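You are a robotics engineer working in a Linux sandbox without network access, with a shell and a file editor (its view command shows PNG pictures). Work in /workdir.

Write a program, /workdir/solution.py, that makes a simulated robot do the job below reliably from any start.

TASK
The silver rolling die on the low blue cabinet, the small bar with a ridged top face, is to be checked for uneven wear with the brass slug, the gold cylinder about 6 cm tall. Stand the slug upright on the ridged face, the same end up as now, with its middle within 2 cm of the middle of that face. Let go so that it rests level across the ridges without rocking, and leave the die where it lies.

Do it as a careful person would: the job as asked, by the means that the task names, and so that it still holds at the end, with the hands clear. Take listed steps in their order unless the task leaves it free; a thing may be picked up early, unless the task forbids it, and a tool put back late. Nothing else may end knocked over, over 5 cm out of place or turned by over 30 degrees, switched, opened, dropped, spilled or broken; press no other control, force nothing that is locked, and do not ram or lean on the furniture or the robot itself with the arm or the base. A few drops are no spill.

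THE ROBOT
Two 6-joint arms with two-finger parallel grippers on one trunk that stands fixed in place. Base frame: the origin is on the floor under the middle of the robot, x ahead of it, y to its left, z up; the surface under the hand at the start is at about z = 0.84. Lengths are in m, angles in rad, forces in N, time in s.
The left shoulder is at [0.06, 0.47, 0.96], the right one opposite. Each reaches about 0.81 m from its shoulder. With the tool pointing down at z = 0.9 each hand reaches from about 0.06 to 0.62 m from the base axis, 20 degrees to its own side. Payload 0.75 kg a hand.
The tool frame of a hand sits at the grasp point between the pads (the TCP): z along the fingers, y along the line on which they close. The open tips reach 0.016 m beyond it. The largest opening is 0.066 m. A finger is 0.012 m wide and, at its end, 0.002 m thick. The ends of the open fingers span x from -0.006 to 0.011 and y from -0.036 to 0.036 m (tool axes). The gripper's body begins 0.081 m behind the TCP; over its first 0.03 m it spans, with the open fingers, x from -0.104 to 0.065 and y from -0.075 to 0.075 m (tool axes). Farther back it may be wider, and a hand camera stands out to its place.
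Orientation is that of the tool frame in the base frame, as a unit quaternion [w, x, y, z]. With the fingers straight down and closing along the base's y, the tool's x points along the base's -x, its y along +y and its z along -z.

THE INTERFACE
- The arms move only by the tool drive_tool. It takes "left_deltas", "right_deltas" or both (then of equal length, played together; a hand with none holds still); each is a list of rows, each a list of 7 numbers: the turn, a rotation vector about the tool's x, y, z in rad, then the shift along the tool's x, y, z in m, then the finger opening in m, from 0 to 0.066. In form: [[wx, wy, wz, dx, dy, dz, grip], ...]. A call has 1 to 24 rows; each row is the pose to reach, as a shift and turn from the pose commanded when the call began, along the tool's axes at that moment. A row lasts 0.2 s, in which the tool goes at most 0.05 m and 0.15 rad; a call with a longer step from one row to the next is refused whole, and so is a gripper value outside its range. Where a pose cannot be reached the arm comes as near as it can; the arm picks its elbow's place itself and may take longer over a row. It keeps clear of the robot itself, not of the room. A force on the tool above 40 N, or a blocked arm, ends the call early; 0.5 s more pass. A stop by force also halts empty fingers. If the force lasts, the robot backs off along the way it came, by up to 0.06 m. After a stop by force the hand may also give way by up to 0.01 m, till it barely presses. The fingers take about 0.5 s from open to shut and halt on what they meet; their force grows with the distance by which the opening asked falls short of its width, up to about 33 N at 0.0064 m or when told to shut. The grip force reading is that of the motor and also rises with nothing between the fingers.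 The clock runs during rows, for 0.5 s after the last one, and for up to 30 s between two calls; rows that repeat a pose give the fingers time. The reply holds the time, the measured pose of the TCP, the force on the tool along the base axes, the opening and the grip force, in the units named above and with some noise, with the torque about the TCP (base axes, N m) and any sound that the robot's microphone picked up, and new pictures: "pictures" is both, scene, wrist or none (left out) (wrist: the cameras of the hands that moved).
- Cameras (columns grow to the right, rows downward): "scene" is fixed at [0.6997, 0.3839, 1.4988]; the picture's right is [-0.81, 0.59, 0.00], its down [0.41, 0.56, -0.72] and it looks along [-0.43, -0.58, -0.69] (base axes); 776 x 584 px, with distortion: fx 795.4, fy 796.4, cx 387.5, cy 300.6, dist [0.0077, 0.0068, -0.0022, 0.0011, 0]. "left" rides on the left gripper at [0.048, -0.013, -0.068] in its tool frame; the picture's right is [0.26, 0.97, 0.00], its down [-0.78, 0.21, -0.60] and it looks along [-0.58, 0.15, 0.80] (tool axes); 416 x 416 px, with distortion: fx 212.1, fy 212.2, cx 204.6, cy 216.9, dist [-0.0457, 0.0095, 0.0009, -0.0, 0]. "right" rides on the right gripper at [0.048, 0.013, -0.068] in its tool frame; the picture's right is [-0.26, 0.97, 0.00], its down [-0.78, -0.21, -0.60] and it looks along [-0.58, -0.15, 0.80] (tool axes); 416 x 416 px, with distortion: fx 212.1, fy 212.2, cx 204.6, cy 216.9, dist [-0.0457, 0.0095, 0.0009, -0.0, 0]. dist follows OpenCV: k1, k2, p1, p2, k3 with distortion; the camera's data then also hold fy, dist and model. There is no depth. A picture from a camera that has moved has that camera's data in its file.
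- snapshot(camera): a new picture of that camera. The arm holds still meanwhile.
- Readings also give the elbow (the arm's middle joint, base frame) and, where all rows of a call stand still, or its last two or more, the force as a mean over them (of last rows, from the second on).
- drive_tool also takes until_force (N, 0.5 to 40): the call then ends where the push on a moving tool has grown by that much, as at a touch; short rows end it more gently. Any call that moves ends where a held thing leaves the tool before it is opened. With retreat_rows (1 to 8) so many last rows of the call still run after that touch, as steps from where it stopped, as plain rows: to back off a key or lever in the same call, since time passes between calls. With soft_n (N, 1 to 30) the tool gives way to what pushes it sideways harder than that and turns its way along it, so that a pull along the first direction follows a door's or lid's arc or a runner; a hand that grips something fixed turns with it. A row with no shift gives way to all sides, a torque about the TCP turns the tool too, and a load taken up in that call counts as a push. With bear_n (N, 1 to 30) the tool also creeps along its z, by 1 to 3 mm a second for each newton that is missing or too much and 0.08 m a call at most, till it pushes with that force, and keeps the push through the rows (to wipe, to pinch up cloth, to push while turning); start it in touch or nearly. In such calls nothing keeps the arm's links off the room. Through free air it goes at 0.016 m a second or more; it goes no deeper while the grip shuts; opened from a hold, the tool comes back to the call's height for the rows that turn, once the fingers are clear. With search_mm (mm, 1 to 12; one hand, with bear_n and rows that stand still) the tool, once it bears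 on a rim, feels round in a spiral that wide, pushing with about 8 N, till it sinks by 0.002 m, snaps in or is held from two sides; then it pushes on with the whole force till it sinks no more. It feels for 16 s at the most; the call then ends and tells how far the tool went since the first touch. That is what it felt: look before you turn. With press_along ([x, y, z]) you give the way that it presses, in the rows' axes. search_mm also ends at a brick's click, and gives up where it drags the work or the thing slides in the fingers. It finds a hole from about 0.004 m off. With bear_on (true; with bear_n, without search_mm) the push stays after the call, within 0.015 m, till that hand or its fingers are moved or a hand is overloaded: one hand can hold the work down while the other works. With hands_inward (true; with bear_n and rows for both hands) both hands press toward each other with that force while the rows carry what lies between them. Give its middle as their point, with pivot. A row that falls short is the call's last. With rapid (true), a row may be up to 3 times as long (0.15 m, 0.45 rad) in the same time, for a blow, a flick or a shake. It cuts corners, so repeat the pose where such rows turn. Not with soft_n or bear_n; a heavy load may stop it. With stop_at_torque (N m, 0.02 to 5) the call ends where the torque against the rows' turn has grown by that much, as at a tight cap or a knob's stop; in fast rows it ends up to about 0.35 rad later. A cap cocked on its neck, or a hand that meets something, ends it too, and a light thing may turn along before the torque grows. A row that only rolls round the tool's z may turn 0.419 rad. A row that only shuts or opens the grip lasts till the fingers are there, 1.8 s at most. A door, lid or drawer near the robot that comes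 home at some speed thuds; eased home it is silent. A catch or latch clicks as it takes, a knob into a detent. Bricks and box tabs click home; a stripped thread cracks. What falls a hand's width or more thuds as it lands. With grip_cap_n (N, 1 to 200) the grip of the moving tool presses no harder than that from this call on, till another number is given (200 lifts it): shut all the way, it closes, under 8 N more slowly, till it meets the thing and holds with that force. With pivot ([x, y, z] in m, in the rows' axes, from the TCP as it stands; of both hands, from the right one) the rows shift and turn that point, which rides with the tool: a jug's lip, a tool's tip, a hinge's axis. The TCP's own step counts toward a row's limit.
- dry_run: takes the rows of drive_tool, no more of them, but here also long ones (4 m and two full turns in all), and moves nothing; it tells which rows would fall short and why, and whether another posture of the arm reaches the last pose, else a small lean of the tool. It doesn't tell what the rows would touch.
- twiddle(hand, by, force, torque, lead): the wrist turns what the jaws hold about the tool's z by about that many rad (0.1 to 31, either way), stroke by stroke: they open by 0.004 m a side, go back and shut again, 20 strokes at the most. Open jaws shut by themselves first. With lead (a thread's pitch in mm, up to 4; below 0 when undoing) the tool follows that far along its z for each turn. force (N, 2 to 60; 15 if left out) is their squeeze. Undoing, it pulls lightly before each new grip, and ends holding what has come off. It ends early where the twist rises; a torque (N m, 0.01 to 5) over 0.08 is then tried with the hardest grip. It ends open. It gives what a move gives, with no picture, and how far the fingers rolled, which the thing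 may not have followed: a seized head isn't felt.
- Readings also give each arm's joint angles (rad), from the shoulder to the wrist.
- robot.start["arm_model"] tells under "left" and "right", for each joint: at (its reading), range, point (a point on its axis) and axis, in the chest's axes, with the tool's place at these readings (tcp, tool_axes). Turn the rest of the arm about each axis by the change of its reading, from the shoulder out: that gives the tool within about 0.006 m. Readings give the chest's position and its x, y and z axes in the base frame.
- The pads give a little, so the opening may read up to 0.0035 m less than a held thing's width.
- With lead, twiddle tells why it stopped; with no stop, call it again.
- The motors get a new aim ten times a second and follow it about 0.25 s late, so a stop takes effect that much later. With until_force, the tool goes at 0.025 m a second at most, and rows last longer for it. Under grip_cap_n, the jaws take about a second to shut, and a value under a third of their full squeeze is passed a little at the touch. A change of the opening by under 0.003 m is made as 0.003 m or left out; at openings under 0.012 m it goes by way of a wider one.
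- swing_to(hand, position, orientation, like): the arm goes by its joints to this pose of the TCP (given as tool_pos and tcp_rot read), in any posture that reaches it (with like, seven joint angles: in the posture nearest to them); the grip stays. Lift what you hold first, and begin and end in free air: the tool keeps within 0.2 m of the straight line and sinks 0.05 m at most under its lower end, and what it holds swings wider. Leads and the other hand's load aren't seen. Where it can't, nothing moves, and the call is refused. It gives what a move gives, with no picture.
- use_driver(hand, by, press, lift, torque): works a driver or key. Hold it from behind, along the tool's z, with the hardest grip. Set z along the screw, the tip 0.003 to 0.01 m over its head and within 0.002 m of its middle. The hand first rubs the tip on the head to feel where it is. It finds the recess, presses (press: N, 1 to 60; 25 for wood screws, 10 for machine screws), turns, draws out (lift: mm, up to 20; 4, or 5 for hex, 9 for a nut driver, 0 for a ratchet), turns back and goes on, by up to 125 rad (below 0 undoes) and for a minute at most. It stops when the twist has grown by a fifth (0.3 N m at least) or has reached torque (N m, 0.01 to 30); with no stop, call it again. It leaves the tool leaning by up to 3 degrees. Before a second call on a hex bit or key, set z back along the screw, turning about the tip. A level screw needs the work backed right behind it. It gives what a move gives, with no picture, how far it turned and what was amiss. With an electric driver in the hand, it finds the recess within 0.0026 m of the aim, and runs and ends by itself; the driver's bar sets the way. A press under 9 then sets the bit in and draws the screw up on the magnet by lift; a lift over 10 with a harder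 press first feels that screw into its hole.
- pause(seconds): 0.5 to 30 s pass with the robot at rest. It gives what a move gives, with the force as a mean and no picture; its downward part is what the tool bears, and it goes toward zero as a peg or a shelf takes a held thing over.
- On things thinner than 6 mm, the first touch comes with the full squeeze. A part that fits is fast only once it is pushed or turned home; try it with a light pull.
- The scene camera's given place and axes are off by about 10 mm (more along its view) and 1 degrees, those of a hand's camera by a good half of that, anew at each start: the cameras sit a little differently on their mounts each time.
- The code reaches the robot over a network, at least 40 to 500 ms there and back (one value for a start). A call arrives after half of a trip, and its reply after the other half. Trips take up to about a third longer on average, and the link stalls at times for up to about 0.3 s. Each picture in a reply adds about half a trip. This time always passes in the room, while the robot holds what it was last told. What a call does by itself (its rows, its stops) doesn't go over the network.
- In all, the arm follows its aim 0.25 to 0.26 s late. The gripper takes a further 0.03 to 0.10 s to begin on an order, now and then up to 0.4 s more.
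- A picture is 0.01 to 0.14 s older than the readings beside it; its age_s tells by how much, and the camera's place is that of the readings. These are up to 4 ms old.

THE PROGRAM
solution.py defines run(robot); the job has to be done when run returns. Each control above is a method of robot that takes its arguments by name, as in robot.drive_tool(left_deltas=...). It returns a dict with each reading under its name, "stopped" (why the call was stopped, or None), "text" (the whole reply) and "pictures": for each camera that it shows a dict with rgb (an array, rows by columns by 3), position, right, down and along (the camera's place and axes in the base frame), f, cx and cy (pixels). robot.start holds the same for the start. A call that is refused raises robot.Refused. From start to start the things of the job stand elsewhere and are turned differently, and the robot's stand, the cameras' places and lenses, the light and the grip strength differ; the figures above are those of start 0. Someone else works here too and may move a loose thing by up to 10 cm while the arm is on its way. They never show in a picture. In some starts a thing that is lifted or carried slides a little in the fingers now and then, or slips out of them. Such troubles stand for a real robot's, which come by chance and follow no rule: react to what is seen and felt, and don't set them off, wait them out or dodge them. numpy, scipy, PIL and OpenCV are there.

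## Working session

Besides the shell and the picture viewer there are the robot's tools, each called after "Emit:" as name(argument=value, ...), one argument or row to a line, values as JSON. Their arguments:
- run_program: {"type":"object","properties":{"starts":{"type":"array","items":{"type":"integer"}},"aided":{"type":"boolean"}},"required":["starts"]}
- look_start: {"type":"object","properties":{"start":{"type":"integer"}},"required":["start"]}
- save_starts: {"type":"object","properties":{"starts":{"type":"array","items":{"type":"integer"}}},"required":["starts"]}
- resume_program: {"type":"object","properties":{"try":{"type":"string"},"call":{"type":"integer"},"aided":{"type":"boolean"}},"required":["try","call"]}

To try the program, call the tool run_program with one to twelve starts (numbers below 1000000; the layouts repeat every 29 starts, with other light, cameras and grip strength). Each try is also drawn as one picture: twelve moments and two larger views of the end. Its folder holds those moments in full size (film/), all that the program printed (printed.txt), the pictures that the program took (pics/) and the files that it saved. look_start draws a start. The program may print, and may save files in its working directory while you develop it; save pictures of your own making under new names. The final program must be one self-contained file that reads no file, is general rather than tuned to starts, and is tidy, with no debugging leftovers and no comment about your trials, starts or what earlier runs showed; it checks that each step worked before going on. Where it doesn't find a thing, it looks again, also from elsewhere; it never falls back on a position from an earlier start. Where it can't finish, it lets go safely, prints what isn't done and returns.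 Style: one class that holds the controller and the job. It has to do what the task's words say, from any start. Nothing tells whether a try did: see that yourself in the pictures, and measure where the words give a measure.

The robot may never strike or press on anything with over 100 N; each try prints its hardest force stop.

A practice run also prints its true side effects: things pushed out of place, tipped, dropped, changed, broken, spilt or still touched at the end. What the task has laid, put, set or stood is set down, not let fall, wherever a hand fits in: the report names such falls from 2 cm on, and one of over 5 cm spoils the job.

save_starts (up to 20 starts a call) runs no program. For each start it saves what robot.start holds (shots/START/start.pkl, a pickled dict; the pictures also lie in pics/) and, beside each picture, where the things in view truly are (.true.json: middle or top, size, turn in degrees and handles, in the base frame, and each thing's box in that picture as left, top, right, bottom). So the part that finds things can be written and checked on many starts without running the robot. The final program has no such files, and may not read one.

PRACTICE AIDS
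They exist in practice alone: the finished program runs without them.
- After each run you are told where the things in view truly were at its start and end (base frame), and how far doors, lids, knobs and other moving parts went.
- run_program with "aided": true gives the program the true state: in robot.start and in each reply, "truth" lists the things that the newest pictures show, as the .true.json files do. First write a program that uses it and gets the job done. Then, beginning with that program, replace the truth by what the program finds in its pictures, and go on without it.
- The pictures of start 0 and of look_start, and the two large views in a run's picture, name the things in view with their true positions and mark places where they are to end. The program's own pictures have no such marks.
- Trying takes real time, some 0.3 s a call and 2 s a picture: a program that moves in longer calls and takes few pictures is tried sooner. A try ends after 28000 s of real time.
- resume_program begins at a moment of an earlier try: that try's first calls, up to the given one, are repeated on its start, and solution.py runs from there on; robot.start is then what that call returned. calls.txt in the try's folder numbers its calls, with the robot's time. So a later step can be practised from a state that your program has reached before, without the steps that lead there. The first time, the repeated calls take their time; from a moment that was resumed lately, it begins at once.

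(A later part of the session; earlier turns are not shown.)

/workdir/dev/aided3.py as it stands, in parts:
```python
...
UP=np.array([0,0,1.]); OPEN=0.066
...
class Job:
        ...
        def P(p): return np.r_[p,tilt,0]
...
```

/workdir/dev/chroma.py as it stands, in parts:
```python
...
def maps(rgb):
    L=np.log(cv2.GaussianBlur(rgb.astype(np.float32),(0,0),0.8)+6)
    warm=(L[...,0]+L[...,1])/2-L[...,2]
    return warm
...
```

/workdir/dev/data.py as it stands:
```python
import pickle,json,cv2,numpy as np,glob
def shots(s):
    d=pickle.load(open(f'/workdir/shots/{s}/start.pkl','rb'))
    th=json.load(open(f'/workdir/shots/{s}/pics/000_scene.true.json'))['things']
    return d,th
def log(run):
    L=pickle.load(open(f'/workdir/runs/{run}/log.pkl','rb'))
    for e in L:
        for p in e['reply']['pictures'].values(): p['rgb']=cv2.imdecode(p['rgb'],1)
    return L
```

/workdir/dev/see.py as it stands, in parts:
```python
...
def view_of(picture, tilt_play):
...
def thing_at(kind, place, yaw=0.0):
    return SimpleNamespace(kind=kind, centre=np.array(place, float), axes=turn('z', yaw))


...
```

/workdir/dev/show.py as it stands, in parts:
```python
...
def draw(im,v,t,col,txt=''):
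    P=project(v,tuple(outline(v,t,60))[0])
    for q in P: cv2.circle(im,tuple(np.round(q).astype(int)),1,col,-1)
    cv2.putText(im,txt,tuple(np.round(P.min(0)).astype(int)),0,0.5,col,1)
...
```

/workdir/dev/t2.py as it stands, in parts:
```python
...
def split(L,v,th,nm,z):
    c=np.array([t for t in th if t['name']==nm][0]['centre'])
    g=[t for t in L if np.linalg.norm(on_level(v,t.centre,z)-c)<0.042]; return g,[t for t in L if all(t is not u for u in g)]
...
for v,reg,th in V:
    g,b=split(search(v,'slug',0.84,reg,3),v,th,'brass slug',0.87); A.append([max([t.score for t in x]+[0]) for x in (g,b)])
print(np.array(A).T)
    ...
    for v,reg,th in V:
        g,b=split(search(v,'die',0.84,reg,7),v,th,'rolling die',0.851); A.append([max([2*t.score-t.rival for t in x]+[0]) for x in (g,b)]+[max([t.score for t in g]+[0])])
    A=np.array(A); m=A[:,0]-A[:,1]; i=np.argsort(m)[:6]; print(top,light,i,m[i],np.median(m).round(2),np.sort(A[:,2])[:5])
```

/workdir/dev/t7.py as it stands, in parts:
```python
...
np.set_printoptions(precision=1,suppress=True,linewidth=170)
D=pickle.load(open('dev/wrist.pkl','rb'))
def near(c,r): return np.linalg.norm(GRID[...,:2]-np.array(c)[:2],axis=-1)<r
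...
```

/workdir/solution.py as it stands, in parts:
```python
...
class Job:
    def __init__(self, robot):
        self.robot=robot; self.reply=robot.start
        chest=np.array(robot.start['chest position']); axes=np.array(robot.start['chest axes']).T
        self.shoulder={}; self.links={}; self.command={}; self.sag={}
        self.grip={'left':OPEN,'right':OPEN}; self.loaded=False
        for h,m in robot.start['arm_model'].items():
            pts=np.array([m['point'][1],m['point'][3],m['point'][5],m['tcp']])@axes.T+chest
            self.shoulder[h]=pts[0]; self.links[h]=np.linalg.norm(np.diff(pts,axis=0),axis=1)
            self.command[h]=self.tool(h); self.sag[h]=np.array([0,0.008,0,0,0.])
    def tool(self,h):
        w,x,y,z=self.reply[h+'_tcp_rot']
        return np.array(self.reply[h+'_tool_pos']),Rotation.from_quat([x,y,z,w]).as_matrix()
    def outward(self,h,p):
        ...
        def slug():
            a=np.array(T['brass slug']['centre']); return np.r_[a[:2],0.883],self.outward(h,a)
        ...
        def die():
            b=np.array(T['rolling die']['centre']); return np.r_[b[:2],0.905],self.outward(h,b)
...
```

View /workdir/dev/s.png

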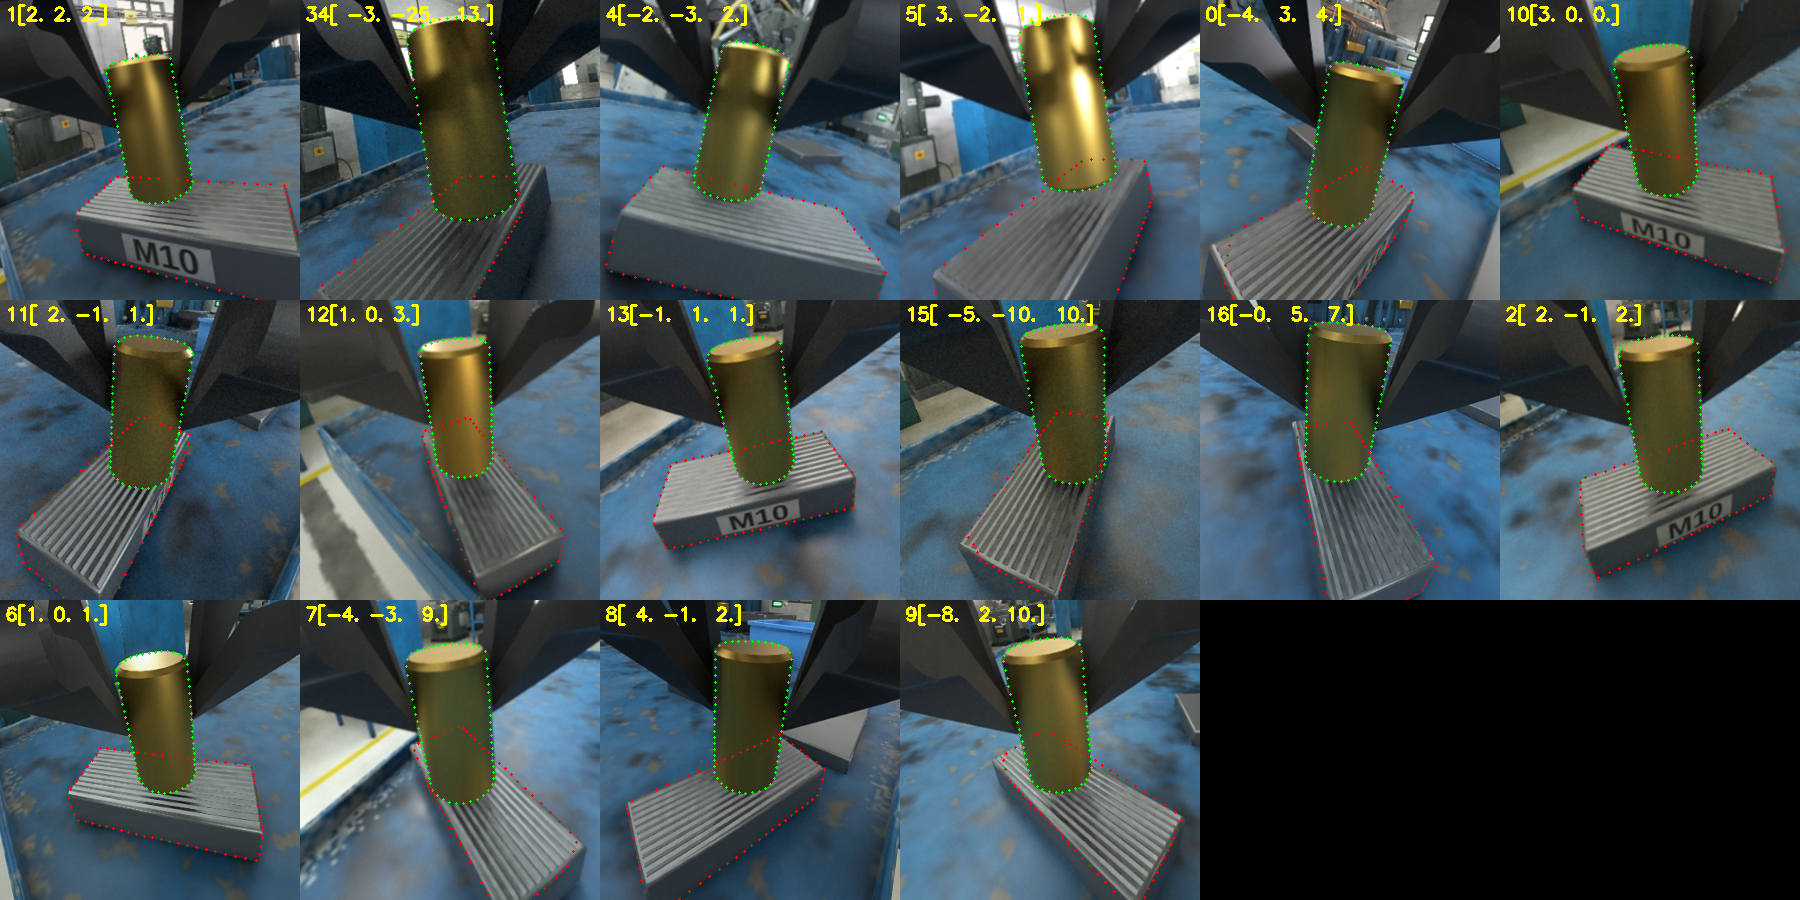

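```bash
cd /workdir; cat > dev/t8.py <<'E'
import sys,time,glob,os; sys.path.insert(0,'/workdir/dev')
from data import *; from see import *; from show import draw
np.set_printoptions(precision=1,suppress=True,linewidth=170)
D=pickle.load(open('dev/wrist.pkl','rb'))
C=[]; up={}
for run,tag,c,p,T,r in D:
    if tag not in ('high','near','before','over','low','back','away'): continue
    v=view_of(p,0.07); c0=np.array(T['brass slug']['centre']); d0=np.array(T['rolling die']['centre'])
    s=max((fit(v,thing_at('slug',c0),np.geomspace(k,1.2,12),0.015,0.1) for k in (24,10)),key=lambda t:t.score)
    if tag in('high','near'): up[run]=s.axes[:,2]; continue
    C.append((run,tag,p,T,v,s,c0,d0))
for top,light,tp,useup in eval(sys.argv[2]):
  P.top=top;P.light=light; E={}; ims=[]; rng=np.random.default_rng(0)
  for run,tag,p,T,v,s,c0,d0 in C:
    g=thing_at('die',d0+(s.centre-c0)+rng.normal(0,0.004,3),np.radians(T['rolling die']['yaw']+rng.normal(0,3)))
    if useup: g.axes=Rotation.from_rotvec(np.cross(UP,up[run])*useup).as_matrix()@g.axes
    d=max((fit(v,g,np.geomspace(k,1.2,12),0.01,tp) for k in (16,8)),key=lambda t:t.score)
    e=((s.centre-d.centre)-(c0-d0))*1e3
    yaw=(np.degrees(np.arctan2(d.axes[1,0],d.axes[0,0]))-T['rolling die']['yaw']+90)%180-90
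    E.setdefault(tag,[]).append(np.r_[e,np.degrees(np.arccos(s.axes[:,2]@d.axes[:,2]))-T['brass slug']['tilt'],d.score*100])
    if tag==sys.argv[1]:
        im=p['rgb'][...,::-1].copy(); draw(im,v,s,(0,255,0)); draw(im,v,d,(0,0,255)); im=im[::-1,::-1][116:,58:358].copy(); cv2.putText(im,run[9:]+str(np.round(e)),(5,20),0,0.6,(0,255,255),2); ims.append(im)
  print(top,light,tp,useup)
  for tag,A in E.items():
    A=np.array(A); 
    if tag in('before','over','away'): print('   ',tag,'mean',A.mean(0),'sd',A.std(0)[:4],'max',np.abs(A[:,:4]).max(0),'min',A[:,4:6].min(0))
while len(ims)%6: ims.append(ims[0]*0)
cv2.imwrite('dev/s.png',np.vstack([np.hstack(ims[i:i+6]) for i in range(0,len(ims),6)]))
E
python dev/t8.py over "[(2,.5,.01,0),(2,.5,.003,1),(1,.5,.003,0),(1,.5,.003,1),(1,.5,.01,0),(1,.5,.02,0),(1,.5,.008,1)]"
```

```text
2 0.5 0.01 0
    before mean [ 6.5  2.2 -3.   1.3 72.2] sd [6.  6.7 6.6 2. ] max [16.  18.1 14.3  5. ] min [57.4]
    over mean [ 3.4  0.6  0.3  1.  81.6] sd [3.6 2.7 2.9 2.4] max [14.1  7.5  7.   5.5] min [58.5]
    away mean [10.3  3.2 -8.1  4.3 87.5] sd [ 4.8 10.   3.5  1.1] max [23.9 18.9 16.3  6.7] min [61.8]
2 0.5 0.003 1
    before mean [ 7.6  0.9 -3.7  1.9 71.9] sd [5.5 7.1 5.4 1.3] max [16.9 17.4 12.8  5.2] min [55.3]
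    over mean [ 3.2  0.1 -0.2  1.7 85.5] sd [2.5 2.6 2.8 1.3] max [8.  7.8 7.8 4.2] min [63.7]
    away mean [ 9.4  2.5 -7.6  3.2 88.7] sd [3.  9.8 3.2 1.7] max [14.1 20.  12.3  7.9] min [74.5]
1 0.5 0.003 0
    before mean [ 1.   0.7  1.7  1.3 72.7] sd [2.7 2.1 3.3 2. ] max [9.6 6.  7.9 5. ] min [52.2]
    over mean [ 2.1 -0.2  1.3  1.  76.6] sd [3.7 1.7 1.6 2.3] max [13.2  3.7  4.3  5.4] min [49.4]
    away mean [ 6.   1.1 -3.8  4.3 86.5] sd [3.5 5.5 3.3 1. ] max [13.  10.9  7.5  6.8] min [57.5]
1 0.5 0.003 1
    before mean [ 0.8 -0.1  2.4  1.9 71.5] sd [1.5 2.6 2.6 1.3] max [ 4.   5.8 10.3  5.2] min [40.6]
    over mean [ 1.8 -0.5  1.3  1.7 75.4] sd [2.1 2.  1.  1.4] max [5.9 6.5 2.8 4.2] min [56.9]
    away mean [ 5.9  0.9 -3.8  3.2 86.2] sd [2.5 5.7 2.7 1.7] max [ 8.8 10.3  6.7  7.9] min [61.7]
1 0.5 0.01 0
    before mean [ 1.   0.7  1.5  1.2 73.3] sd [2.7 2.1 3.3 1.9] max [9.6 6.3 8.1 4.7] min [53.]
    over mean [ 1.4 -0.3  1.5  0.9 78.1] sd [2.3 1.6 1.3 2.3] max [4.8 3.8 4.1 5.1] min [46.5]
    away mean [ 5.9  1.1 -3.6  4.4 86.7] sd [3.4 5.4 3.2 1.1] max [12.3 10.9  7.4  6.7] min [57.3]
1 0.5 0.02 0
    before mean [ 1.2  0.1  0.9  0.8 74.7] sd [2.6 2.8 3.4 1.7] max [9.4 6.4 8.2 3.8] min [54.6]
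    over mean [ 1.5 -0.4  1.5  1.1 80.5] sd [2.1 1.7 1.4 1.8] max [4.5 4.8 3.7 3.4] min [50.8]
    away mean [ 5.6  1.  -3.3  4.7 86.9] sd [3.2 5.2 3.  1.1] max [11.3 10.7  7.   6.4] min [57.7]
1 0.5 0.008 1
    before mean [ 0.8 -0.   2.4  1.7 72.1] sd [1.5 2.5 2.5 1.3] max [3.9 5.8 9.8 5. ] min [40.5]
    over mean [ 1.7 -0.5  1.3  1.5 76.4] sd [2.1 2.  1.  1.3] max [5.8 6.4 2.9 4. ] min [58.]
    away mean [ 5.8  0.9 -3.8  3.3 86.3] sd [2.4 5.7 2.7 1.7] max [ 8.7 10.3  6.5  7.8] min [61.9]
```

View /workdir/dev/s.png

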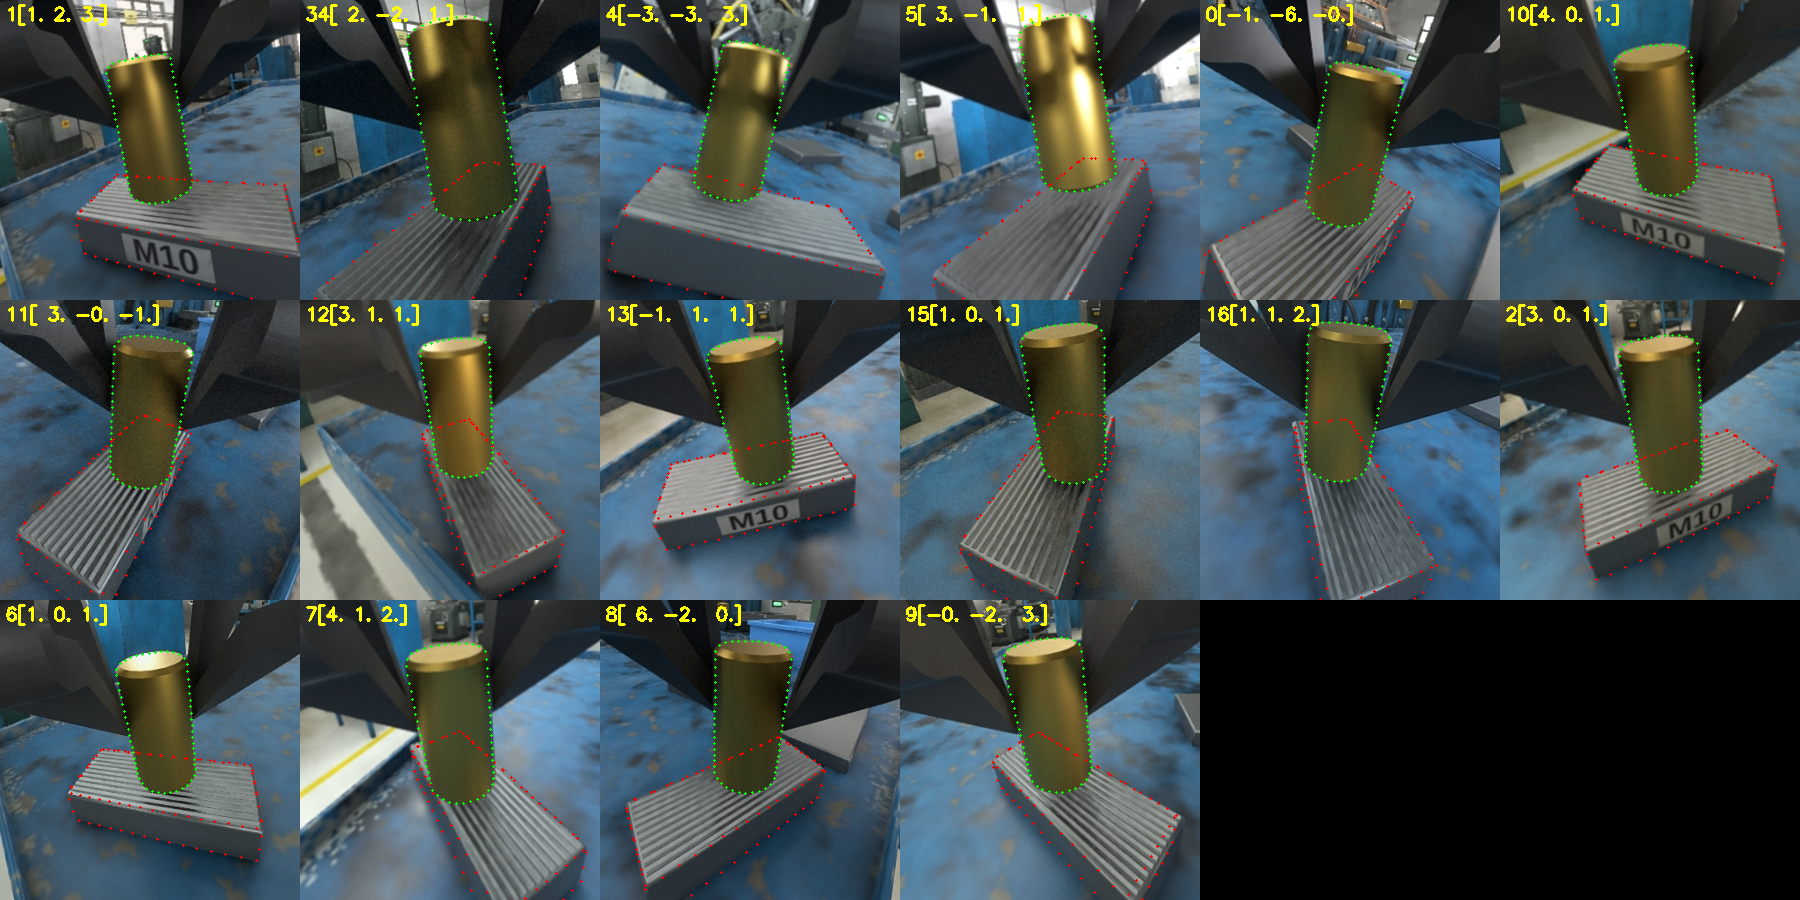

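```bash
cd /workdir; cat > dev/job.py <<'E'
"""Stand the brass slug on the middle of the rolling die's ridged face.

Things are found by fitting the outlines of their shapes to the pictures. The
scene camera gives their rough places. The hand camera guides the grasp and the
setting down: it sees slug and die from the fingers, so that the error of the
arm's readings drops out.
"""
import itertools
from types import SimpleNamespace

import cv2
import numpy as np
from scipy import ndimage
from scipy.spatial.transform import Rotation

UP = np.array([0.0, 0.0, 1.0])
TABLE = 0.84
SLUG_RADIUS, SLUG_HEIGHT, SLUG_CHAMFER = 0.015, 0.06, 0.002
DIE_SIZE = np.array([0.10, 0.04, 0.022])
PLATE_SIZE = np.array([0.11, 0.06, 0.014])

RING = np.array([[np.cos(a), np.sin(a), 0] for a in np.radians(np.arange(0, 360, 10))])
CUBE = np.array(list(itertools.product((-0.5, 0.5), repeat=3)))
SHAPES = {
    'slug': np.vstack([RING * SLUG_RADIUS - UP * SLUG_HEIGHT / 2,
                       RING * SLUG_RADIUS + UP * (SLUG_HEIGHT / 2 - SLUG_CHAMFER),
                       RING * (SLUG_RADIUS - SLUG_CHAMFER) + UP * SLUG_HEIGHT / 2]),
    'die': CUBE * DIE_SIZE,
    'plate': CUBE * PLATE_SIZE,
}
CELL = 0.004
GRID = np.moveaxis(np.mgrid[0.16:0.92:CELL, -0.56:0.4:CELL, 0:1][..., 0], 0, -1)
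GOOD_FIT = 0.45

OPEN = 0.066
LIFT_RADIUS = 0.66    # from the shoulder; the slug is drawn in to here before it is lifted
CARRY_RADIUS = 0.70   # the farthest that an arm bears the slug
CARRY_HEIGHT = 0.04   # of the slug's foot over the cabinet
TOLERANCE = 0.012     # between the middles of slug and die
ATTEMPTS = 8


def turn(axis, angle):
    return Rotation.from_euler(axis, angle).as_matrix()


def apart(a, b):
    """Level distance between points."""
    return np.linalg.norm(a[..., :2] - b[..., :2], axis=-1)


def thing_at(kind, centre, axes):
    return SimpleNamespace(kind=kind, centre=centre, axes=axes, score=0.0)


def foot_of(slug):
    return slug.centre - slug.axes[:, 2] * SLUG_HEIGHT / 2


def face_of(die):
    return die.centre + die.axes[:, 2] * DIE_SIZE[2] / 2


def clearance(points, blocks):
    """Level distance from each point to the nearest block, up to 0.1 m."""
    gaps = [np.full(points.shape[:-1], 0.1)]
    for block in blocks:
        beyond = np.abs((points - block.centre) @ block.axes) - SHAPES[block.kind].max(axis=0)
        gaps.append(np.linalg.norm(beyond[..., :2].clip(0), axis=-1))
    return np.min(gaps, axis=0)


def view_of(picture):
    """Camera model and colour maps. Warmth is high on brass, nil on steel, low on blue paint."""
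    logs = np.log(cv2.GaussianBlur(picture['rgb'].astype(np.float32), (0, 0), 0.8) + 6)
    light = logs.mean(axis=2)
    warmth = (logs[..., 0] + logs[..., 1]) / 2 - logs[..., 2]
    neutral = np.abs(warmth) < 0.2
    warmth -= np.median(warmth[neutral & (light <= np.median(light[neutral]))])
    behind_slug = np.where(ndimage.maximum_filter(warmth, 5) > 0.4, np.nan, 0).astype(np.float32)
    return SimpleNamespace(
        origin=np.array(picture['position']),
        axes=np.array([picture['right'], picture['down'], picture['along']]),
        focal=np.array([picture['f'], picture.get('fy', picture['f'])]),
        centre=np.array([picture['cx'], picture['cy']]),
        dist=picture.get('dist', np.zeros(5)),
        warmth=warmth,
        gold=np.clip(warmth / 0.5, -0.2, 1),
        grey=np.clip(1 + warmth / 0.4, 0, 1.1) + behind_slug,
        light=light + behind_slug)


def project(view, points):
    local = (points - view.origin) @ view.axes.T
    flat = local[..., :2] / np.maximum(local[..., 2:], 0.005)
    k1, k2, p1, p2, k3 = view.dist
    near, skew = np.clip(flat, -1.5, 1.5), np.array([p2, p1])
    r2 = (near ** 2).sum(axis=-1, keepdims=True)
    bent = flat * (1 + r2 * (k1 + r2 * (k2 + r2 * k3))) + 2 * near * (near @ skew)[..., None] + r2 * skew
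    return bent * view.focal + view.centre


def sample(image, pixels):
    """Values at these pixels, NaN outside the picture."""
    places = np.clip(pixels, -9, 9999).astype(np.float32).reshape(len(pixels), -1, 2)
    return cv2.remap(image, places, None, cv2.INTER_LINEAR, borderValue=np.nan).reshape(pixels.shape[:-1])


def on_level(view, point, height):
    """Where the line of sight through a point meets that height."""
    return view.origin + (point - view.origin) * (height - view.origin[2]) / (point[2] - view.origin[2])


def rim(view, corners, count):
    """Points along the outline of a convex body, and their outward normals in the picture."""
    pixels = project(view, corners)
    hull = cv2.convexHull(pixels.astype(np.float32), returnPoints=False)[:, 0]
    hull = np.r_[hull, hull[0]]
    sides = np.diff(pixels[hull], axis=0)
    length = np.linalg.norm(sides, axis=1) + 1e-9
    place = np.interp((np.arange(count) + 0.5) / count * length.sum(),
                      np.r_[0, np.cumsum(length)], np.arange(len(hull)))
    side, share = place.astype(int), place[:, None] % 1
    points = corners[hull[side]] * (1 - share) + corners[hull[side + 1]] * share
    return points, (sides / length[:, None])[side, ::-1] * [1, -1]


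def outline(view, thing):
    """The rim of a thing and, for a block, that of its top face."""
    corners = thing.centre + SHAPES[thing.kind] @ thing.axes.T
    if thing.kind == 'slug':
        return rim(view, corners, 90)
    return tuple(map(np.vstack, zip(rim(view, corners, 60), rim(view, corners[1::2], 60))))


def contrast(view, kind, inside, outside):
    if kind == 'slug':
        return sample(view.gold, inside) - sample(view.gold, outside)
    shade = np.abs(sample(view.light, inside) - sample(view.light, outside)).clip(0, 0.5)
    return sample(view.grey, inside) - sample(view.grey, outside) + shade / 2


def rate(view, thing):
    """Up to 1, by how well the picture bears out a thing's outline and colour."""
    points, normals = outline(view, thing)
    pixels, middle = project(view, points), project(view, thing.centre)
    step = contrast(view, thing.kind, pixels - 2 * normals, pixels + 2 * normals)
    colour = sample(view.gold if thing.kind == 'slug' else view.grey,
                    middle + (pixels - middle)[:, None] * np.linspace(0.2, 0.9, 6)[:, None])
    seen = np.isfinite(step)
    if seen.mean() < 0.3 or np.isnan(colour).all():
        return 0.0
    edges = np.clip(step[seen] / 0.3, -1, 1).sum() / (seen.sum() + 0.3 * (~seen).sum())
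    return edges * np.nanmean(np.clip(colour / 0.5, 0, 1))


def fit(view, guess, leeway):
    """Draw a guessed thing onto the edges within about leeway (m), near its height and lean."""
    thing = thing_at(guess.kind, guess.centre, guess.axes)
    lean_play = 0.07 if guess.kind == 'slug' else 0.02
    for reach in np.geomspace(leeway * view.focal[0] / np.linalg.norm(guess.centre - view.origin), 1.2, 11):
        points, normals = outline(view, thing)
        pixels = project(view, points)
        steps = np.linspace(-2.5, 2.5, 21) * reach
        across = pixels[:, None] + steps[:, None] * normals[:, None]
        half = max(1.0, reach / 4) * normals[:, None]
        edge = np.nan_to_num(contrast(view, thing.kind, across - half, across + half)).clip(0) ** 3
        edge = edge * np.exp(-0.5 * (steps / reach) ** 2)
        offset = edge @ steps / (edge.sum(axis=1) + 1e-12)
        weight = edge.max(axis=1) / (edge.max(axis=1) + 0.15 ** 3)
        weight *= 0.3 / (1 + (reach / 3) ** 2) / (1 + (offset / reach) ** 2)
        shifted = project(view, points[:, None] + 1e-4 * np.eye(3)) - pixels[:, None]
        slope = (shifted * normals[:, None]).sum(axis=2) / 1e-4
        jacobian = np.c_[slope, np.cross(points - thing.centre, slope)]
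        axis = thing.axes[:, 2]
        prior = np.diag([1e3, 1e3, 0.012 ** -2, 1, 1, 1])
        prior[3:, 3:] += (np.eye(3) - np.outer(axis, axis)) / lean_play ** 2
        back = np.r_[0, 0, guess.centre[2] - thing.centre[2], np.cross(axis, guess.axes[:, 2])]
        change = np.linalg.solve(jacobian.T @ (weight[:, None] * jacobian) + prior,
                                 jacobian.T @ (weight * offset) + prior @ back)
        thing.centre = thing.centre + change[:3]
        thing.axes = Rotation.from_rotvec(change[3:]).as_matrix() @ thing.axes
    thing.score = rate(view, thing)
    return thing


def track(view, guess):
    return max((fit(view, guess, leeway) for leeway in (0.003, 0.006, 0.011)), key=lambda thing: thing.score)


def upright(thing):
    return turn('z', np.arctan2(thing.axes[1, 0], thing.axes[0, 0]))


def cabinet_top(view):
    """The cells of GRID within the largest stretch of blue."""
    blue = ndimage.binary_opening(sample(view.warmth, project(view, GRID + TABLE * UP)) < -0.15, iterations=2)
    labels, count = ndimage.label(ndimage.binary_dilation(blue, iterations=5))
    top = np.zeros(blue.shape, np.uint8)
    if count:
        largest = blue & (labels == np.argmax(np.bincount(labels[blue])))
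        cv2.fillConvexPoly(top, cv2.convexHull(cv2.findNonZero(largest.astype(np.uint8))), 1)
    return ndimage.binary_dilation(top, iterations=3)


def guesses(view, kind, floor, region):
    """Likely places in a region of GRID, where slices through the picture match the footprint."""
    shape = SHAPES[kind]
    height = np.ptp(shape[:, 2])
    mask = np.clip(view.gold * 1.5 if kind == 'slug' else (view.grey - 0.4) * 2, 0, 1)
    slices = [sample(mask, project(view, GRID + UP * (floor + height * share))) for share in (0.1, 0.5, 0.9)]
    footprint = np.nan_to_num((np.fmin.reduce(slices) + slices[2]) / 2, nan=0.3)
    yaws = np.radians([0] if kind == 'slug' else np.arange(0, 180, 10))
    matches = []
    for yaw in yaws:
        inside = np.zeros((43, 43), np.uint8)
        corners = (shape @ turn('z', yaw).T)[:, 1::-1] / CELL + 21
        cv2.fillConvexPoly(inside, cv2.convexHull(np.round(corners * 16).astype(np.int32)), 1, shift=4)
        border = cv2.dilate(inside, np.ones((7, 7), np.uint8)) - inside
        matches.append(cv2.filter2D(footprint, -1, inside / inside.sum() - border / border.sum()))
    best, which = np.max(matches, axis=0), np.argmax(matches, axis=0)
    peaks = np.argwhere((best == ndimage.maximum_filter(best, 9)) & (best > 0.1) & region)
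    peaks = sorted(map(tuple, peaks), key=lambda peak: -best[peak])[:7]
    return [thing_at(kind, GRID[peak] + UP * (floor + height / 2), turn('z', yaws[which[peak]])) for peak in peaks]


def search(view, kind, floor, region, expected=()):
    """Things of a kind, the best first. What fits a plate as well is not the die."""
    found = []
    for guess in [*expected, *guesses(view, kind, floor, region)]:
        thing = track(view, guess)
        thing.rank = thing.score
        if kind == 'die':
            plate = thing_at('plate', on_level(view, thing.centre, guess.centre[2] - 0.004), upright(thing))
            rival = track(view, plate).score
            thing.rank -= max(rival, 0.4) / 2
            if rival > thing.score - 0.05:
                continue
        if thing.score > GOOD_FIT:
            found.append(thing)
    return sorted(found, key=lambda thing: -thing.rank)


class SlugOnDie:
    """Arm controller and job.

    A pose is [x, y, z, tilt, roll]: the tool stays in the upright plane through its shoulder,
    tilted outward from straight down. A step that fails raises RuntimeError.
    """

    def __init__(self, robot):
        self.robot = robot
        self.reply = robot.start
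        chest, axes = np.array(self.reply['chest position']), np.array(self.reply['chest axes'])
        self.arms = []
        for name, model in robot.start['arm_model'].items():
            points = chest + np.array([*model['point'][1::2][:3], model['tcp']]) @ axes
            self.arm = SimpleNamespace(name=name, shoulder=points[0], grip=OPEN,
                                       links=np.linalg.norm(np.diff(points, axis=0), axis=1),
                                       sag=np.array([0, 0.008, 0, 0, 0]))
            self.arm.command = self.tool()
            self.arms.append(self.arm)
        self.tilt = self.roll = 0.0
        self.slug = self.die = None
        self.held = None       # the slug in the tool's frame
        self.taken_from = None
        self.blocks = []       # what lies on the cabinet, in the frame in which the slug was last seen
        self.mistaken = []     # what the scene camera showed and a hand camera did not

    # The arm

    def tool(self):
        w, x, y, z = self.reply[self.arm.name + '_tcp_rot']
        return np.array(self.reply[self.arm.name + '_tool_pos']), Rotation.from_quat([x, y, z, w]).as_matrix()

    def radius(self, point):
        return apart(point, self.arm.shoulder)

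    def outward(self, point):
        return np.r_[point[:2] - self.arm.shoulder[:2], 0] / self.radius(point)

    def pose_of(self, place, axes):
        out = self.outward(place)
        axes = turn('z', -np.arctan2(out[1], out[0])) @ axes
        tilt = np.arctan2(axes[0, 2], -axes[2, 2])
        axes = turn('y', tilt - np.pi) @ axes
        return np.r_[place, tilt, np.arctan2(axes[1, 0], axes[0, 0])]

    def pose(self):
        return self.pose_of(*self.tool())

    def joints(self, pose):
        """Waist, shoulder, elbow, wrist and roll for a pose."""
        upper, fore, hand = self.arm.links
        span, tilt = pose[:3] - self.arm.shoulder, pose[3]
        out, up = np.hypot(*span[:2]) - hand * np.sin(tilt), span[2] + hand * np.cos(tilt)
        bend = np.arccos(np.clip((out ** 2 + up ** 2 - upper ** 2 - fore ** 2) / (2 * upper * fore), -1, 0.99))
        lift = np.arctan2(up, out) + np.arctan2(fore * np.sin(bend), upper + fore * np.cos(bend))
        return np.array([np.arctan2(span[1], span[0]), lift, bend, lift - bend - tilt + np.pi / 2, pose[4]])

    def frame(self, joints):
        """The tool's place and axes for these joints."""
        slopes, waist = joints[1] - np.cumsum([0, joints[2], joints[3]]), turn('z', joints[0])
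        place = self.arm.shoulder + waist @ [self.arm.links @ np.cos(slopes), 0, self.arm.links @ np.sin(slopes)]
        return place, waist @ turn('y', np.pi / 2 - slopes[2]) @ turn('z', joints[4])

    def lead(self):
        """How far the command is ahead of each joint."""
        return self.joints(self.pose_of(*self.arm.command)) - self.joints(self.pose())

    def drive(self, frames):
        """Command the tool through these frames; False if it was stopped."""
        origin, basis = self.arm.command
        rows = [np.zeros(6)]
        for place, axes in frames:
            row, last = np.r_[Rotation.from_matrix(basis.T @ axes).as_rotvec(), (place - origin) @ basis], rows[-1]
            count = int(1 + max(np.linalg.norm((row - last)[:3]) / 0.13, np.linalg.norm((row - last)[3:]) / 0.045))
            rows += list(np.linspace(last, row, count + 1)[1:])
        rows = rows[1:25]
        deltas = [[*row.tolist(), self.arm.grip] for row in rows]
        self.reply = self.robot.drive_tool(**{self.arm.name + '_deltas': deltas})
        if self.reply['stopped']:
            self.arm.command = self.tool()
        else:
            self.arm.command = origin + basis @ rows[-1][3:], basis @ Rotation.from_rotvec(rows[-1][:3]).as_matrix()
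        if self.held and self.reply[self.arm.name + '_width'] < SLUG_RADIUS:
            self.unload()
            raise RuntimeError('the slug slipped out of the fingers')
        return not self.reply['stopped']

    def glide(self, goal, step):
        """Go straight to a pose, leading each joint by its friction and its sag."""
        start, lead = self.pose(), self.lead()
        first = joints = self.joints(start)
        way = goal - start
        count = int(np.clip(np.ceil(max(np.linalg.norm(way[:3]) / step, np.linalg.norm(way[3:]) / 0.09)), 1, 20))
        frames = []
        for pose in np.linspace(start, goal, count + 1)[1:]:
            change = self.joints(pose) - joints
            joints = joints + change
            friction = np.array([3.5, 4 + 26 * self.radius(pose) + 5 * bool(self.held), 8.5, 5.5, 4]) * 1e-3
            lead += np.clip(np.abs(change) / 0.002, 0, 1) * (self.arm.sag + np.sign(change) * friction - lead)
            frames.append(self.frame(joints + lead))
        if self.drive(frames):
            lead = self.lead()
            slid = (np.sign(change) * (self.joints(self.pose()) - first) > 0.004) & (np.abs(change) > 0.002)
            sag = np.where(slid, lead - np.sign(change) * friction,
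                           np.clip(self.arm.sag, lead - friction, lead + friction))
            self.arm.sag = np.clip(sag, [-0.01, -0.005, -0.02, -0.02, -0.01], [0.01, 0.034, 0.02, 0.02, 0.01])

    def move(self, goal, step, within):
        for _ in range(4):
            self.glide(goal, step)
            miss = np.linalg.norm(self.pose()[:3] - goal[:3])
            if miss < within:
                return
        if miss > within + 0.012:
            raise RuntimeError(f'the {self.arm.name} hand stayed {miss * 1e3:.0f} mm short of its aim')

    def set_grip(self, opening):
        self.arm.grip = opening
        self.drive([self.arm.command] * 4)
        return self.reply[self.arm.name + '_width']

    def load_sag(self):
        """What the slug's weight adds to the joints' sag."""
        return np.array([0, 0.018 * self.radius(self.pose()), 0, 0, 0])

    def unload(self):
        self.held = None
        self.arm.sag = self.arm.sag - self.load_sag()

    def short_of(self, point, back, up):
        """The working pose that far short of a point and above it."""
        return np.r_[point - back * self.outward(point) + up * UP, self.tilt, self.roll]

    def park(self, arms):
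        """Take these hands aside, out of the way and out of the scene camera's view."""
        working = self.arm
        for self.arm in arms:
            if abs(self.pose()[1]) < 0.4:
                self.move(np.r_[self.arm.shoulder + [0.25, 0, 0.14], 0, 0], 0.04, 0.03)
        self.arm = working

    # Looking

    def look(self, camera=None):
        camera = camera or self.arm.name
        self.reply = self.robot.snapshot(camera=camera)
        return view_of(self.reply['pictures'][camera])

    def overviews(self):
        """Views of the whole cabinet top, and whether they are the scene camera's."""
        if self.reply is self.robot.start:
            yield view_of(self.reply['pictures']['scene']), True
        self.park(self.arms)
        yield self.look('scene'), True
        for self.arm in self.arms:
            for ahead, aside in ((0.3, 0.2), (0.42, 0.3)):
                self.move(np.array([ahead, np.sign(self.arm.shoulder[1]) * aside, 1.1, 0.35, 0]), 0.04, 0.03)
                yield self.look(), False
            self.park([self.arm])

    def survey(self):
        """Find slug, die and plates roughly."""
        found, self.blocks = {}, []
        for view, from_scene in self.overviews():
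            top = cabinet_top(view)
            for kind in SHAPES:
                things = search(view, kind, TABLE, top)
                for thing in things:
                    thing.centre = on_level(view, thing.centre, TABLE + SHAPES[kind][:, 2].max())
                    thing.axes = upright(thing)
                things = [thing for thing in things if not from_scene or not any(
                    other.kind == kind and apart(other.centre, thing.centre) < 0.01 for other in self.mistaken)]
                if kind == 'plate':
                    self.blocks += [thing for thing in things if thing.score > 0.65]
                elif things:
                    found.setdefault(kind, things[0])
            if len(found) == 2:
                self.slug, self.die = found['slug'], found['die']
                self.blocks.append(self.die)
                return
        raise RuntimeError('not found: ' + ' and '.join(kind for kind in ('slug', 'die') if kind not in found))

    def refind(self, view, thing):
        """The thing in a hand camera's view, where it was or up to 0.15 m from there."""
        floor = thing.centre[2] - SHAPES[thing.kind][:, 2].max()
        guess = thing_at(thing.kind, thing.centre, upright(thing))
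        found = search(view, thing.kind, floor, apart(GRID, thing.centre) < 0.15, [guess])
        if not found:
            self.mistaken.append(thing)
            raise RuntimeError(f'the {self.arm.name} hand camera does not show the {thing.kind}')
        return found[0]

    def inspect(self, thing):
        """Look at a thing from close above."""
        for _ in range(3):
            self.move(self.short_of(np.r_[thing.centre[:2], TABLE], 0.11, 0.15), 0.035, 0.02)
            view = self.look()
            before, thing = thing, self.refind(view, thing)
            if apart(before.centre, thing.centre) < 0.05:
                break
        return view, thing

    def watch_slug(self):
        """Look how the slug sits in the fingers."""
        view = self.look()
        place, axes = self.tool()
        expected = [thing_at('slug', place + axes @ self.held.centre - drop * UP, axes @ self.held.axes)
                    for drop in (0, 0.012)]
        self.slug = max((track(view, guess) for guess in expected), key=lambda slug: slug.score)
        if self.slug.score < GOOD_FIT:
            raise RuntimeError('the slug is not seen between the fingers')
        self.held = thing_at('slug', (self.slug.centre - place) @ axes, axes.T @ self.slug.axes)
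        return view

    # The job

    def free_spot(self):
        """A clear place on the cabinet within easy reach of both arms."""
        reach = np.max([apart(GRID, arm.shoulder) for arm in self.arms], axis=0)
        merit = (np.minimum(clearance(GRID, self.blocks), 0.06) - 3 * (reach - LIFT_RADIUS + 0.02).clip(0)
                 - 0.1 * apart(GRID, self.slug.centre))
        return GRID[np.unravel_index(np.argmax(merit), merit.shape)]

    def choose_arm(self):
        """Choose hand and tilt; gives a place to pass the slug over if no hand reaches both things."""
        def stretch(arm):
            return max(apart(self.slug.centre, arm.shoulder) - 0.035, apart(self.die.centre, arm.shoulder))

        taker, placer = (min(self.arms, key=lambda arm: apart(thing.centre, arm.shoulder))
                         for thing in (self.slug, self.die))
        self.arm, spot = min(self.arms, key=stretch), None
        if stretch(self.arm) > CARRY_RADIUS:
            self.arm = placer
            if apart(self.slug.centre, placer.shoulder) > CARRY_RADIUS + 0.035:
                self.arm, spot = taker, self.free_spot()
        self.choose_tilt([self.slug.centre, self.die.centre if spot is None else spot])
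        self.park([arm for arm in self.arms if arm is not self.arm])
        return spot

    def choose_tilt(self, places):
        """The steepest hand that leaves the elbow well bent at these places."""
        far = max(places, key=self.radius)
        for self.tilt in np.radians(np.arange(35, 59)):
            if self.joints(np.r_[far[:2], TABLE + 0.08, self.tilt, 0])[2] > 0.85:
                break
        self.roll = 0.0

    def align(self, axis, wanted):
        """The tilt and roll that turn an axis, riding with the tool, onto the wanted one."""
        pose, spin = self.pose(), np.cross(axis, wanted)
        out = self.outward(pose)
        return pose[3] - spin @ np.cross(UP, out), pose[4] + spin @ out / np.sin(pose[3])

    def grasp_point(self):
        """Above the slug's middle, and high enough for the gripper's body to clear the die."""
        height = max(0.039, 0.034 + 0.065 * np.sin(self.tilt) - 0.081 * np.cos(self.tilt))
        return foot_of(self.slug) + self.slug.axes[:, 2] * height

    def pick(self):
        rough = self.slug
        view, self.slug = self.inspect(rough)
        if apart(rough.centre, self.slug.centre) > 0.05:
            self.blocks = []
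        self.blocks = [thing_at(block.kind, block.centre + self.slug.centre - rough.centre, block.axes)
                       for block in self.blocks]
        self.blocks += search(view, 'plate', foot_of(self.slug)[2], apart(GRID, self.slug.centre) < 0.15)
        for _ in range(3):
            self.move(self.short_of(self.grasp_point(), 0.045, 0.04), 0.02, 0.008)
            before, self.slug = self.slug, self.refind(self.look(), self.slug)
            if apart(before.centre, self.slug.centre) < 0.02:
                break
        self.roll = np.clip(self.align(UP, self.slug.axes[:, 2])[1], -0.2, 0.2)
        for _ in range(3):
            self.move(self.short_of(self.grasp_point(), -0.002, 0), 0.008, 0.004)
            self.slug = track(self.look(), self.slug)
            if self.slug.score < GOOD_FIT:
                raise RuntimeError('the slug is not between the fingers')
            if np.linalg.norm(self.short_of(self.grasp_point(), -0.002, 0)[:3] - self.pose()[:3]) < 0.005:
                break
        width = self.set_grip(0.0)
        if abs(width - 2 * SLUG_RADIUS + 0.001) > 0.004:
            raise RuntimeError(f'the fingers shut to {width * 1e3:.0f} mm, which is not the slug')
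        place, axes = self.tool()
        self.held = thing_at('slug', (self.slug.centre - place) @ axes * [1, 0, 1], axes.T @ self.slug.axes)
        self.arm.sag = self.arm.sag + self.load_sag()
        self.taken_from = foot_of(self.slug)
        self.watch_slug()

    def holding_at(self, foot):
        """The pose that brings the held slug's foot to a point."""
        pose = np.r_[foot, self.tilt, self.roll]
        for _ in range(3):
            pose[:3] = foot - self.frame(self.joints(pose))[1] @ foot_of(self.held)
        return pose

    def draw_in(self):
        """Slide the slug toward the shoulder, by the clearest way, to where the arm can lift it."""
        foot = foot_of(self.slug)
        excess = self.radius(foot) - LIFT_RADIUS
        if excess < 0.005 or clearance(foot, [self.die]) < 0.005:
            return
        ways = {angle: np.linspace(foot, foot - turn('z', angle) @ self.outward(foot) * excess / np.cos(angle), 12)[2:]
                for angle in np.radians(np.arange(-50, 51, 10))}
        angle = max(ways, key=lambda a: min(clearance(ways[a], self.blocks).min(), 0.035) - 0.005 * abs(a))
        self.glide(self.holding_at(ways[angle][-1]), 0.005)
        self.watch_slug()
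        self.taken_from = np.r_[foot_of(self.slug)[:2], self.taken_from[2]]

    def lift(self):
        self.draw_in()
        rise = CARRY_HEIGHT - (DIE_SIZE[2] if clearance(self.taken_from, [self.die]) < 0.005 else 0)
        self.move(self.holding_at(self.taken_from + rise * UP), 0.012, 0.005)
        self.watch_slug()
        if foot_of(self.slug)[2] < self.taken_from[2] + rise - 0.025:
            raise RuntimeError('the slug did not come up with the hand')

    def centre_over_die(self):
        """Bring the slug upright over the middle of the face, seeing both in one picture."""
        back, gap = 0.025, CARRY_HEIGHT - DIE_SIZE[2] + 0.004
        for _ in range(7):
            face = face_of(self.die)
            self.move(self.holding_at(face - back * self.outward(face) + gap * UP), 0.016, 0.005)
            self.die = self.refind(self.watch_slug(), self.die)
            axis, normal = self.slug.axes[:, 2], self.die.axes[:, 2]
            leaning = axis @ normal < np.cos(np.radians(4.5))
            if not back and not leaning and apart(foot_of(self.slug), face_of(self.die)) < 0.004:
                return
            if leaning:
                self.tilt, self.roll = np.clip(self.align(axis, normal), [0.3, -0.6], [1.15, 0.6])
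            if apart(face, face_of(self.die)) < 0.03:
                back, gap = 0, 0.01
            else:
                back, gap = 0.025, CARRY_HEIGHT - DIE_SIZE[2] + 0.004
        if apart(foot_of(self.slug), face_of(self.die)) > TOLERANCE:
            raise RuntimeError('the slug could not be brought over the middle of the die')

    def set_down(self, spot):
        """Lower the slug till the hand stops following, and open without a jolt."""
        self.move(self.holding_at(spot + 0.006 * UP), 0.006, 0.004)
        sag, goal = self.arm.sag, self.holding_at(spot - 0.01 * UP)
        for _ in range(5):
            self.glide(goal, 0.003)
            self.arm.sag = sag
            if self.pose()[2] - goal[2] > 0.006:
                break
            goal[2] -= 0.007
        self.unload()
        self.drive([self.frame(self.joints(self.pose()) + self.arm.sag)])
        self.let_go()

    def let_go(self):
        """Open, and draw back clear of the slug."""
        if self.arm.grip != OPEN and self.set_grip(OPEN) < OPEN - 0.01:
            self.set_grip(OPEN)
        pose = self.pose()
        if pose[2] < TABLE + 0.13:
            way = np.r_[UP - self.outward(pose), 0, 0]
            self.move(pose + 0.05 * way, 0.01, 0.02)
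            self.move(pose + 0.11 * way, 0.025, 0.02)

    def check(self):
        """Distance between the middles of the standing slug and the die's face."""
        view = self.look()
        self.slug, self.die = self.refind(view, self.slug), self.refind(view, self.die)
        foot, face = foot_of(self.slug), face_of(self.die)
        if abs(foot[2] - face[2]) > 0.016 or self.slug.axes[:, 2] @ self.die.axes[:, 2] < np.cos(np.radians(15)):
            raise RuntimeError('the slug does not stand on the die')
        return apart(on_level(view, foot, face[2]), face)

    def put_on_table(self, spot):
        self.move(self.holding_at(spot + CARRY_HEIGHT * UP), 0.016, 0.005)
        self.set_down(spot)

    def attempt(self):
        self.survey()
        spot = self.choose_arm()
        if spot is not None:
            self.pick()
            self.lift()
            self.put_on_table(np.r_[spot[:2], self.taken_from[2]])
            return False
        self.die = self.inspect(self.die)[1]
        self.pick()
        self.lift()
        self.centre_over_die()
        self.set_down(face_of(self.die))
        offset = self.check()
        if offset > TOLERANCE:
            raise RuntimeError(f'the slug stands {offset * 1e3:.0f} mm off the middle')
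        print(f'Done: the slug stands on the die, {offset * 1e3:.0f} mm from the middle of its face.')
        return True

    def recover(self):
        """Put back what is held and get the hand clear."""
        try:
            if self.held:
                self.put_on_table(self.taken_from)
        except (RuntimeError, self.robot.Refused) as trouble:
            print(f'While putting the slug back: {trouble}.')
        try:
            if self.held:
                self.set_down(np.r_[self.pose()[:2], self.taken_from[2]])
            self.let_go()
        except (RuntimeError, self.robot.Refused) as trouble:
            print(f'While letting go: {trouble}.')

    def run(self):
        for _ in range(ATTEMPTS):
            try:
                if self.attempt():
                    return
            except (RuntimeError, self.robot.Refused) as trouble:
                print(f'Starting over: {trouble}.')
                self.recover()
        print('Not done: the slug does not stand on the middle of the die.')


def run(robot):
    SlugOnDie(robot).run()
E
cat > dev/logwrap.py <<'E'


# ---- development wrapper ----
import pickle as _pk, sys as _sys, time as _time
class _Rec:
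    def __init__(s, robot):
        s._r = robot; s.Refused = robot.Refused; s.start = robot.start; s.log = []
        s._add('start', {}, robot.start)
    def _add(s, name, kw, r):
        d = dict(r); d['pictures'] = {c: dict(p, rgb=cv2.imencode('.png', np.ascontiguousarray(p['rgb']))[1]) for c, p in (r.get('pictures') or {}).items()}
        f = _sys._getframe(2); st = []; goal = None
        while f is not None:
            if isinstance(f.f_locals.get('self'), SlugOnDie):
                st.append(f.f_code.co_name); job = f.f_locals['self']
                if f.f_code.co_name == 'glide': goal = f.f_locals['goal']
            f = f.f_back
        tag = '.'.join(x for x in st[::-1] if x not in ('run', 'attempt', 'drive', 'glide', 'look'))
        s.log.append(dict(name=name, kw=kw, reply=d, tag=tag, stack=st))
        line = '#%d %.1f %s' % (len(s.log) - 1, r['time_s'], tag)
        if st:
            h = job.arm.name; old = job.reply; job.reply = r; p = job.pose(); job.reply = old
            line += ' %s w%.1f F%.0f' % (h[0], r[h + '_width'] * 1e3, np.linalg.norm(r[h + '_contact_force']))
            if goal is not None: line += ' err %s r%.3f t%.0f/%.0f' % (np.round((p - goal)[:3] * 1e3).astype(int), job.radius(goal), *np.degrees(goal[3:]))
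        if d['pictures']:
            line += ' TRUTH ' + ' '.join('%s %s t%s' % (x['name'][-4:].strip(), np.round(np.array(x['centre']) * 1e3).astype(int), x.get('tilt')) for x in r.get('truth', []) if x['name'] in ('brass slug', 'rolling die'))
        if r.get('stopped'): line += ' STOP ' + r['stopped'][:150]
        print(line)
    def __getattr__(s, name):
        def call(**kw):
            r = getattr(s._r, name)(**kw); s._add(name, kw, r); return r
        return call
def _spy(name):
    f = getattr(SlugOnDie, name)
    def g(self, *a):
        r = f(self, *a); t = r if name == 'refind' else self.slug
        for t in ([self.slug, self.die] if name == 'survey' else [t]):
            print('     saw', t.kind, np.round(t.centre * 1e3).astype(int), 'lean', np.round(np.degrees(t.axes[:2, 2]), 1), 'yaw %.0f score %.2f' % (np.degrees(np.arctan2(t.axes[1, 0], t.axes[0, 0])), t.score), np.round(self.held.centre * 1e3, 1) if name == 'watch_slug' else '')
        return r
    setattr(SlugOnDie, name, g)
for _n in ('survey', 'refind', 'watch_slug'): _spy(_n)
_run = run
def run(robot):
    rec = _Rec(robot); old = _sys.stdout; _sys.stdout = open('out.txt', 'w', buffering=1)
    try: _run(rec)
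    finally:
        _sys.stdout = old; _pk.dump(rec.log, open('log.pkl', 'wb'))
        print(' / '.join(l[:110] for l in open('out.txt').read().strip().split('\n') if l[0] not in '# '))
E
cat dev/job.py dev/logwrap.py > solution.py; python -c "
import sys; sys.path.insert(0,'dev')
from data import *; from job import *
import time
class R: pass
for s in (0,3,5):
    r=R(); r.start=shots(s)[0]; j=SlugOnDie(r); t=time.time(); j.survey(); print(j.arm.links,j.slug.centre,j.die.centre,[(b.kind,b.centre.round(3),round(b.score,2)) for b in j.blocks],j.free_spot(),time.time()-t)
"
```

```text
[0.30586952 0.29998009 0.19981301] [0.57521801 0.04410266 0.87      ] [ 0.40040319 -0.0765279   0.851     ] [('plate', array([ 0.481, -0.16 ,  0.847]), np.float64(0.99)), ('plate', array([ 0.319, -0.159,  0.847]), np.float64(0.98)), ('die', array([ 0.4  , -0.077,  0.851]), np.float64(0.96))] [0.492 0.    0.   ] 0.9861907958984375
[0.30589336 0.29994469 0.19971287] [ 0.63567539 -0.06978716  0.87      ] [0.60475765 0.04379221 0.851     ] [('plate', array([ 0.711, -0.185,  0.847]), np.float64(0.99)), ('plate', array([ 0.551, -0.185,  0.847]), np.float64(0.99)), ('die', array([0.605, 0.044, 0.851]), np.float64(0.99))] [0.492 0.    0.   ] 1.1771628856658936
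[0.30589183 0.29997125 0.19970986] [ 0.70670086 -0.13840236  0.87      ] [ 0.48757306 -0.04716354  0.851     ] [('plate', array([ 0.523, -0.236,  0.847]), np.float64(0.97)), ('plate', array([ 0.482, -0.049,  0.847]), np.float64(0.72)), ('die', array([ 0.488, -0.047,  0.851]), np.float64(1.0))] [0.444 0.04  0.   ] 1.0328187942504883
```

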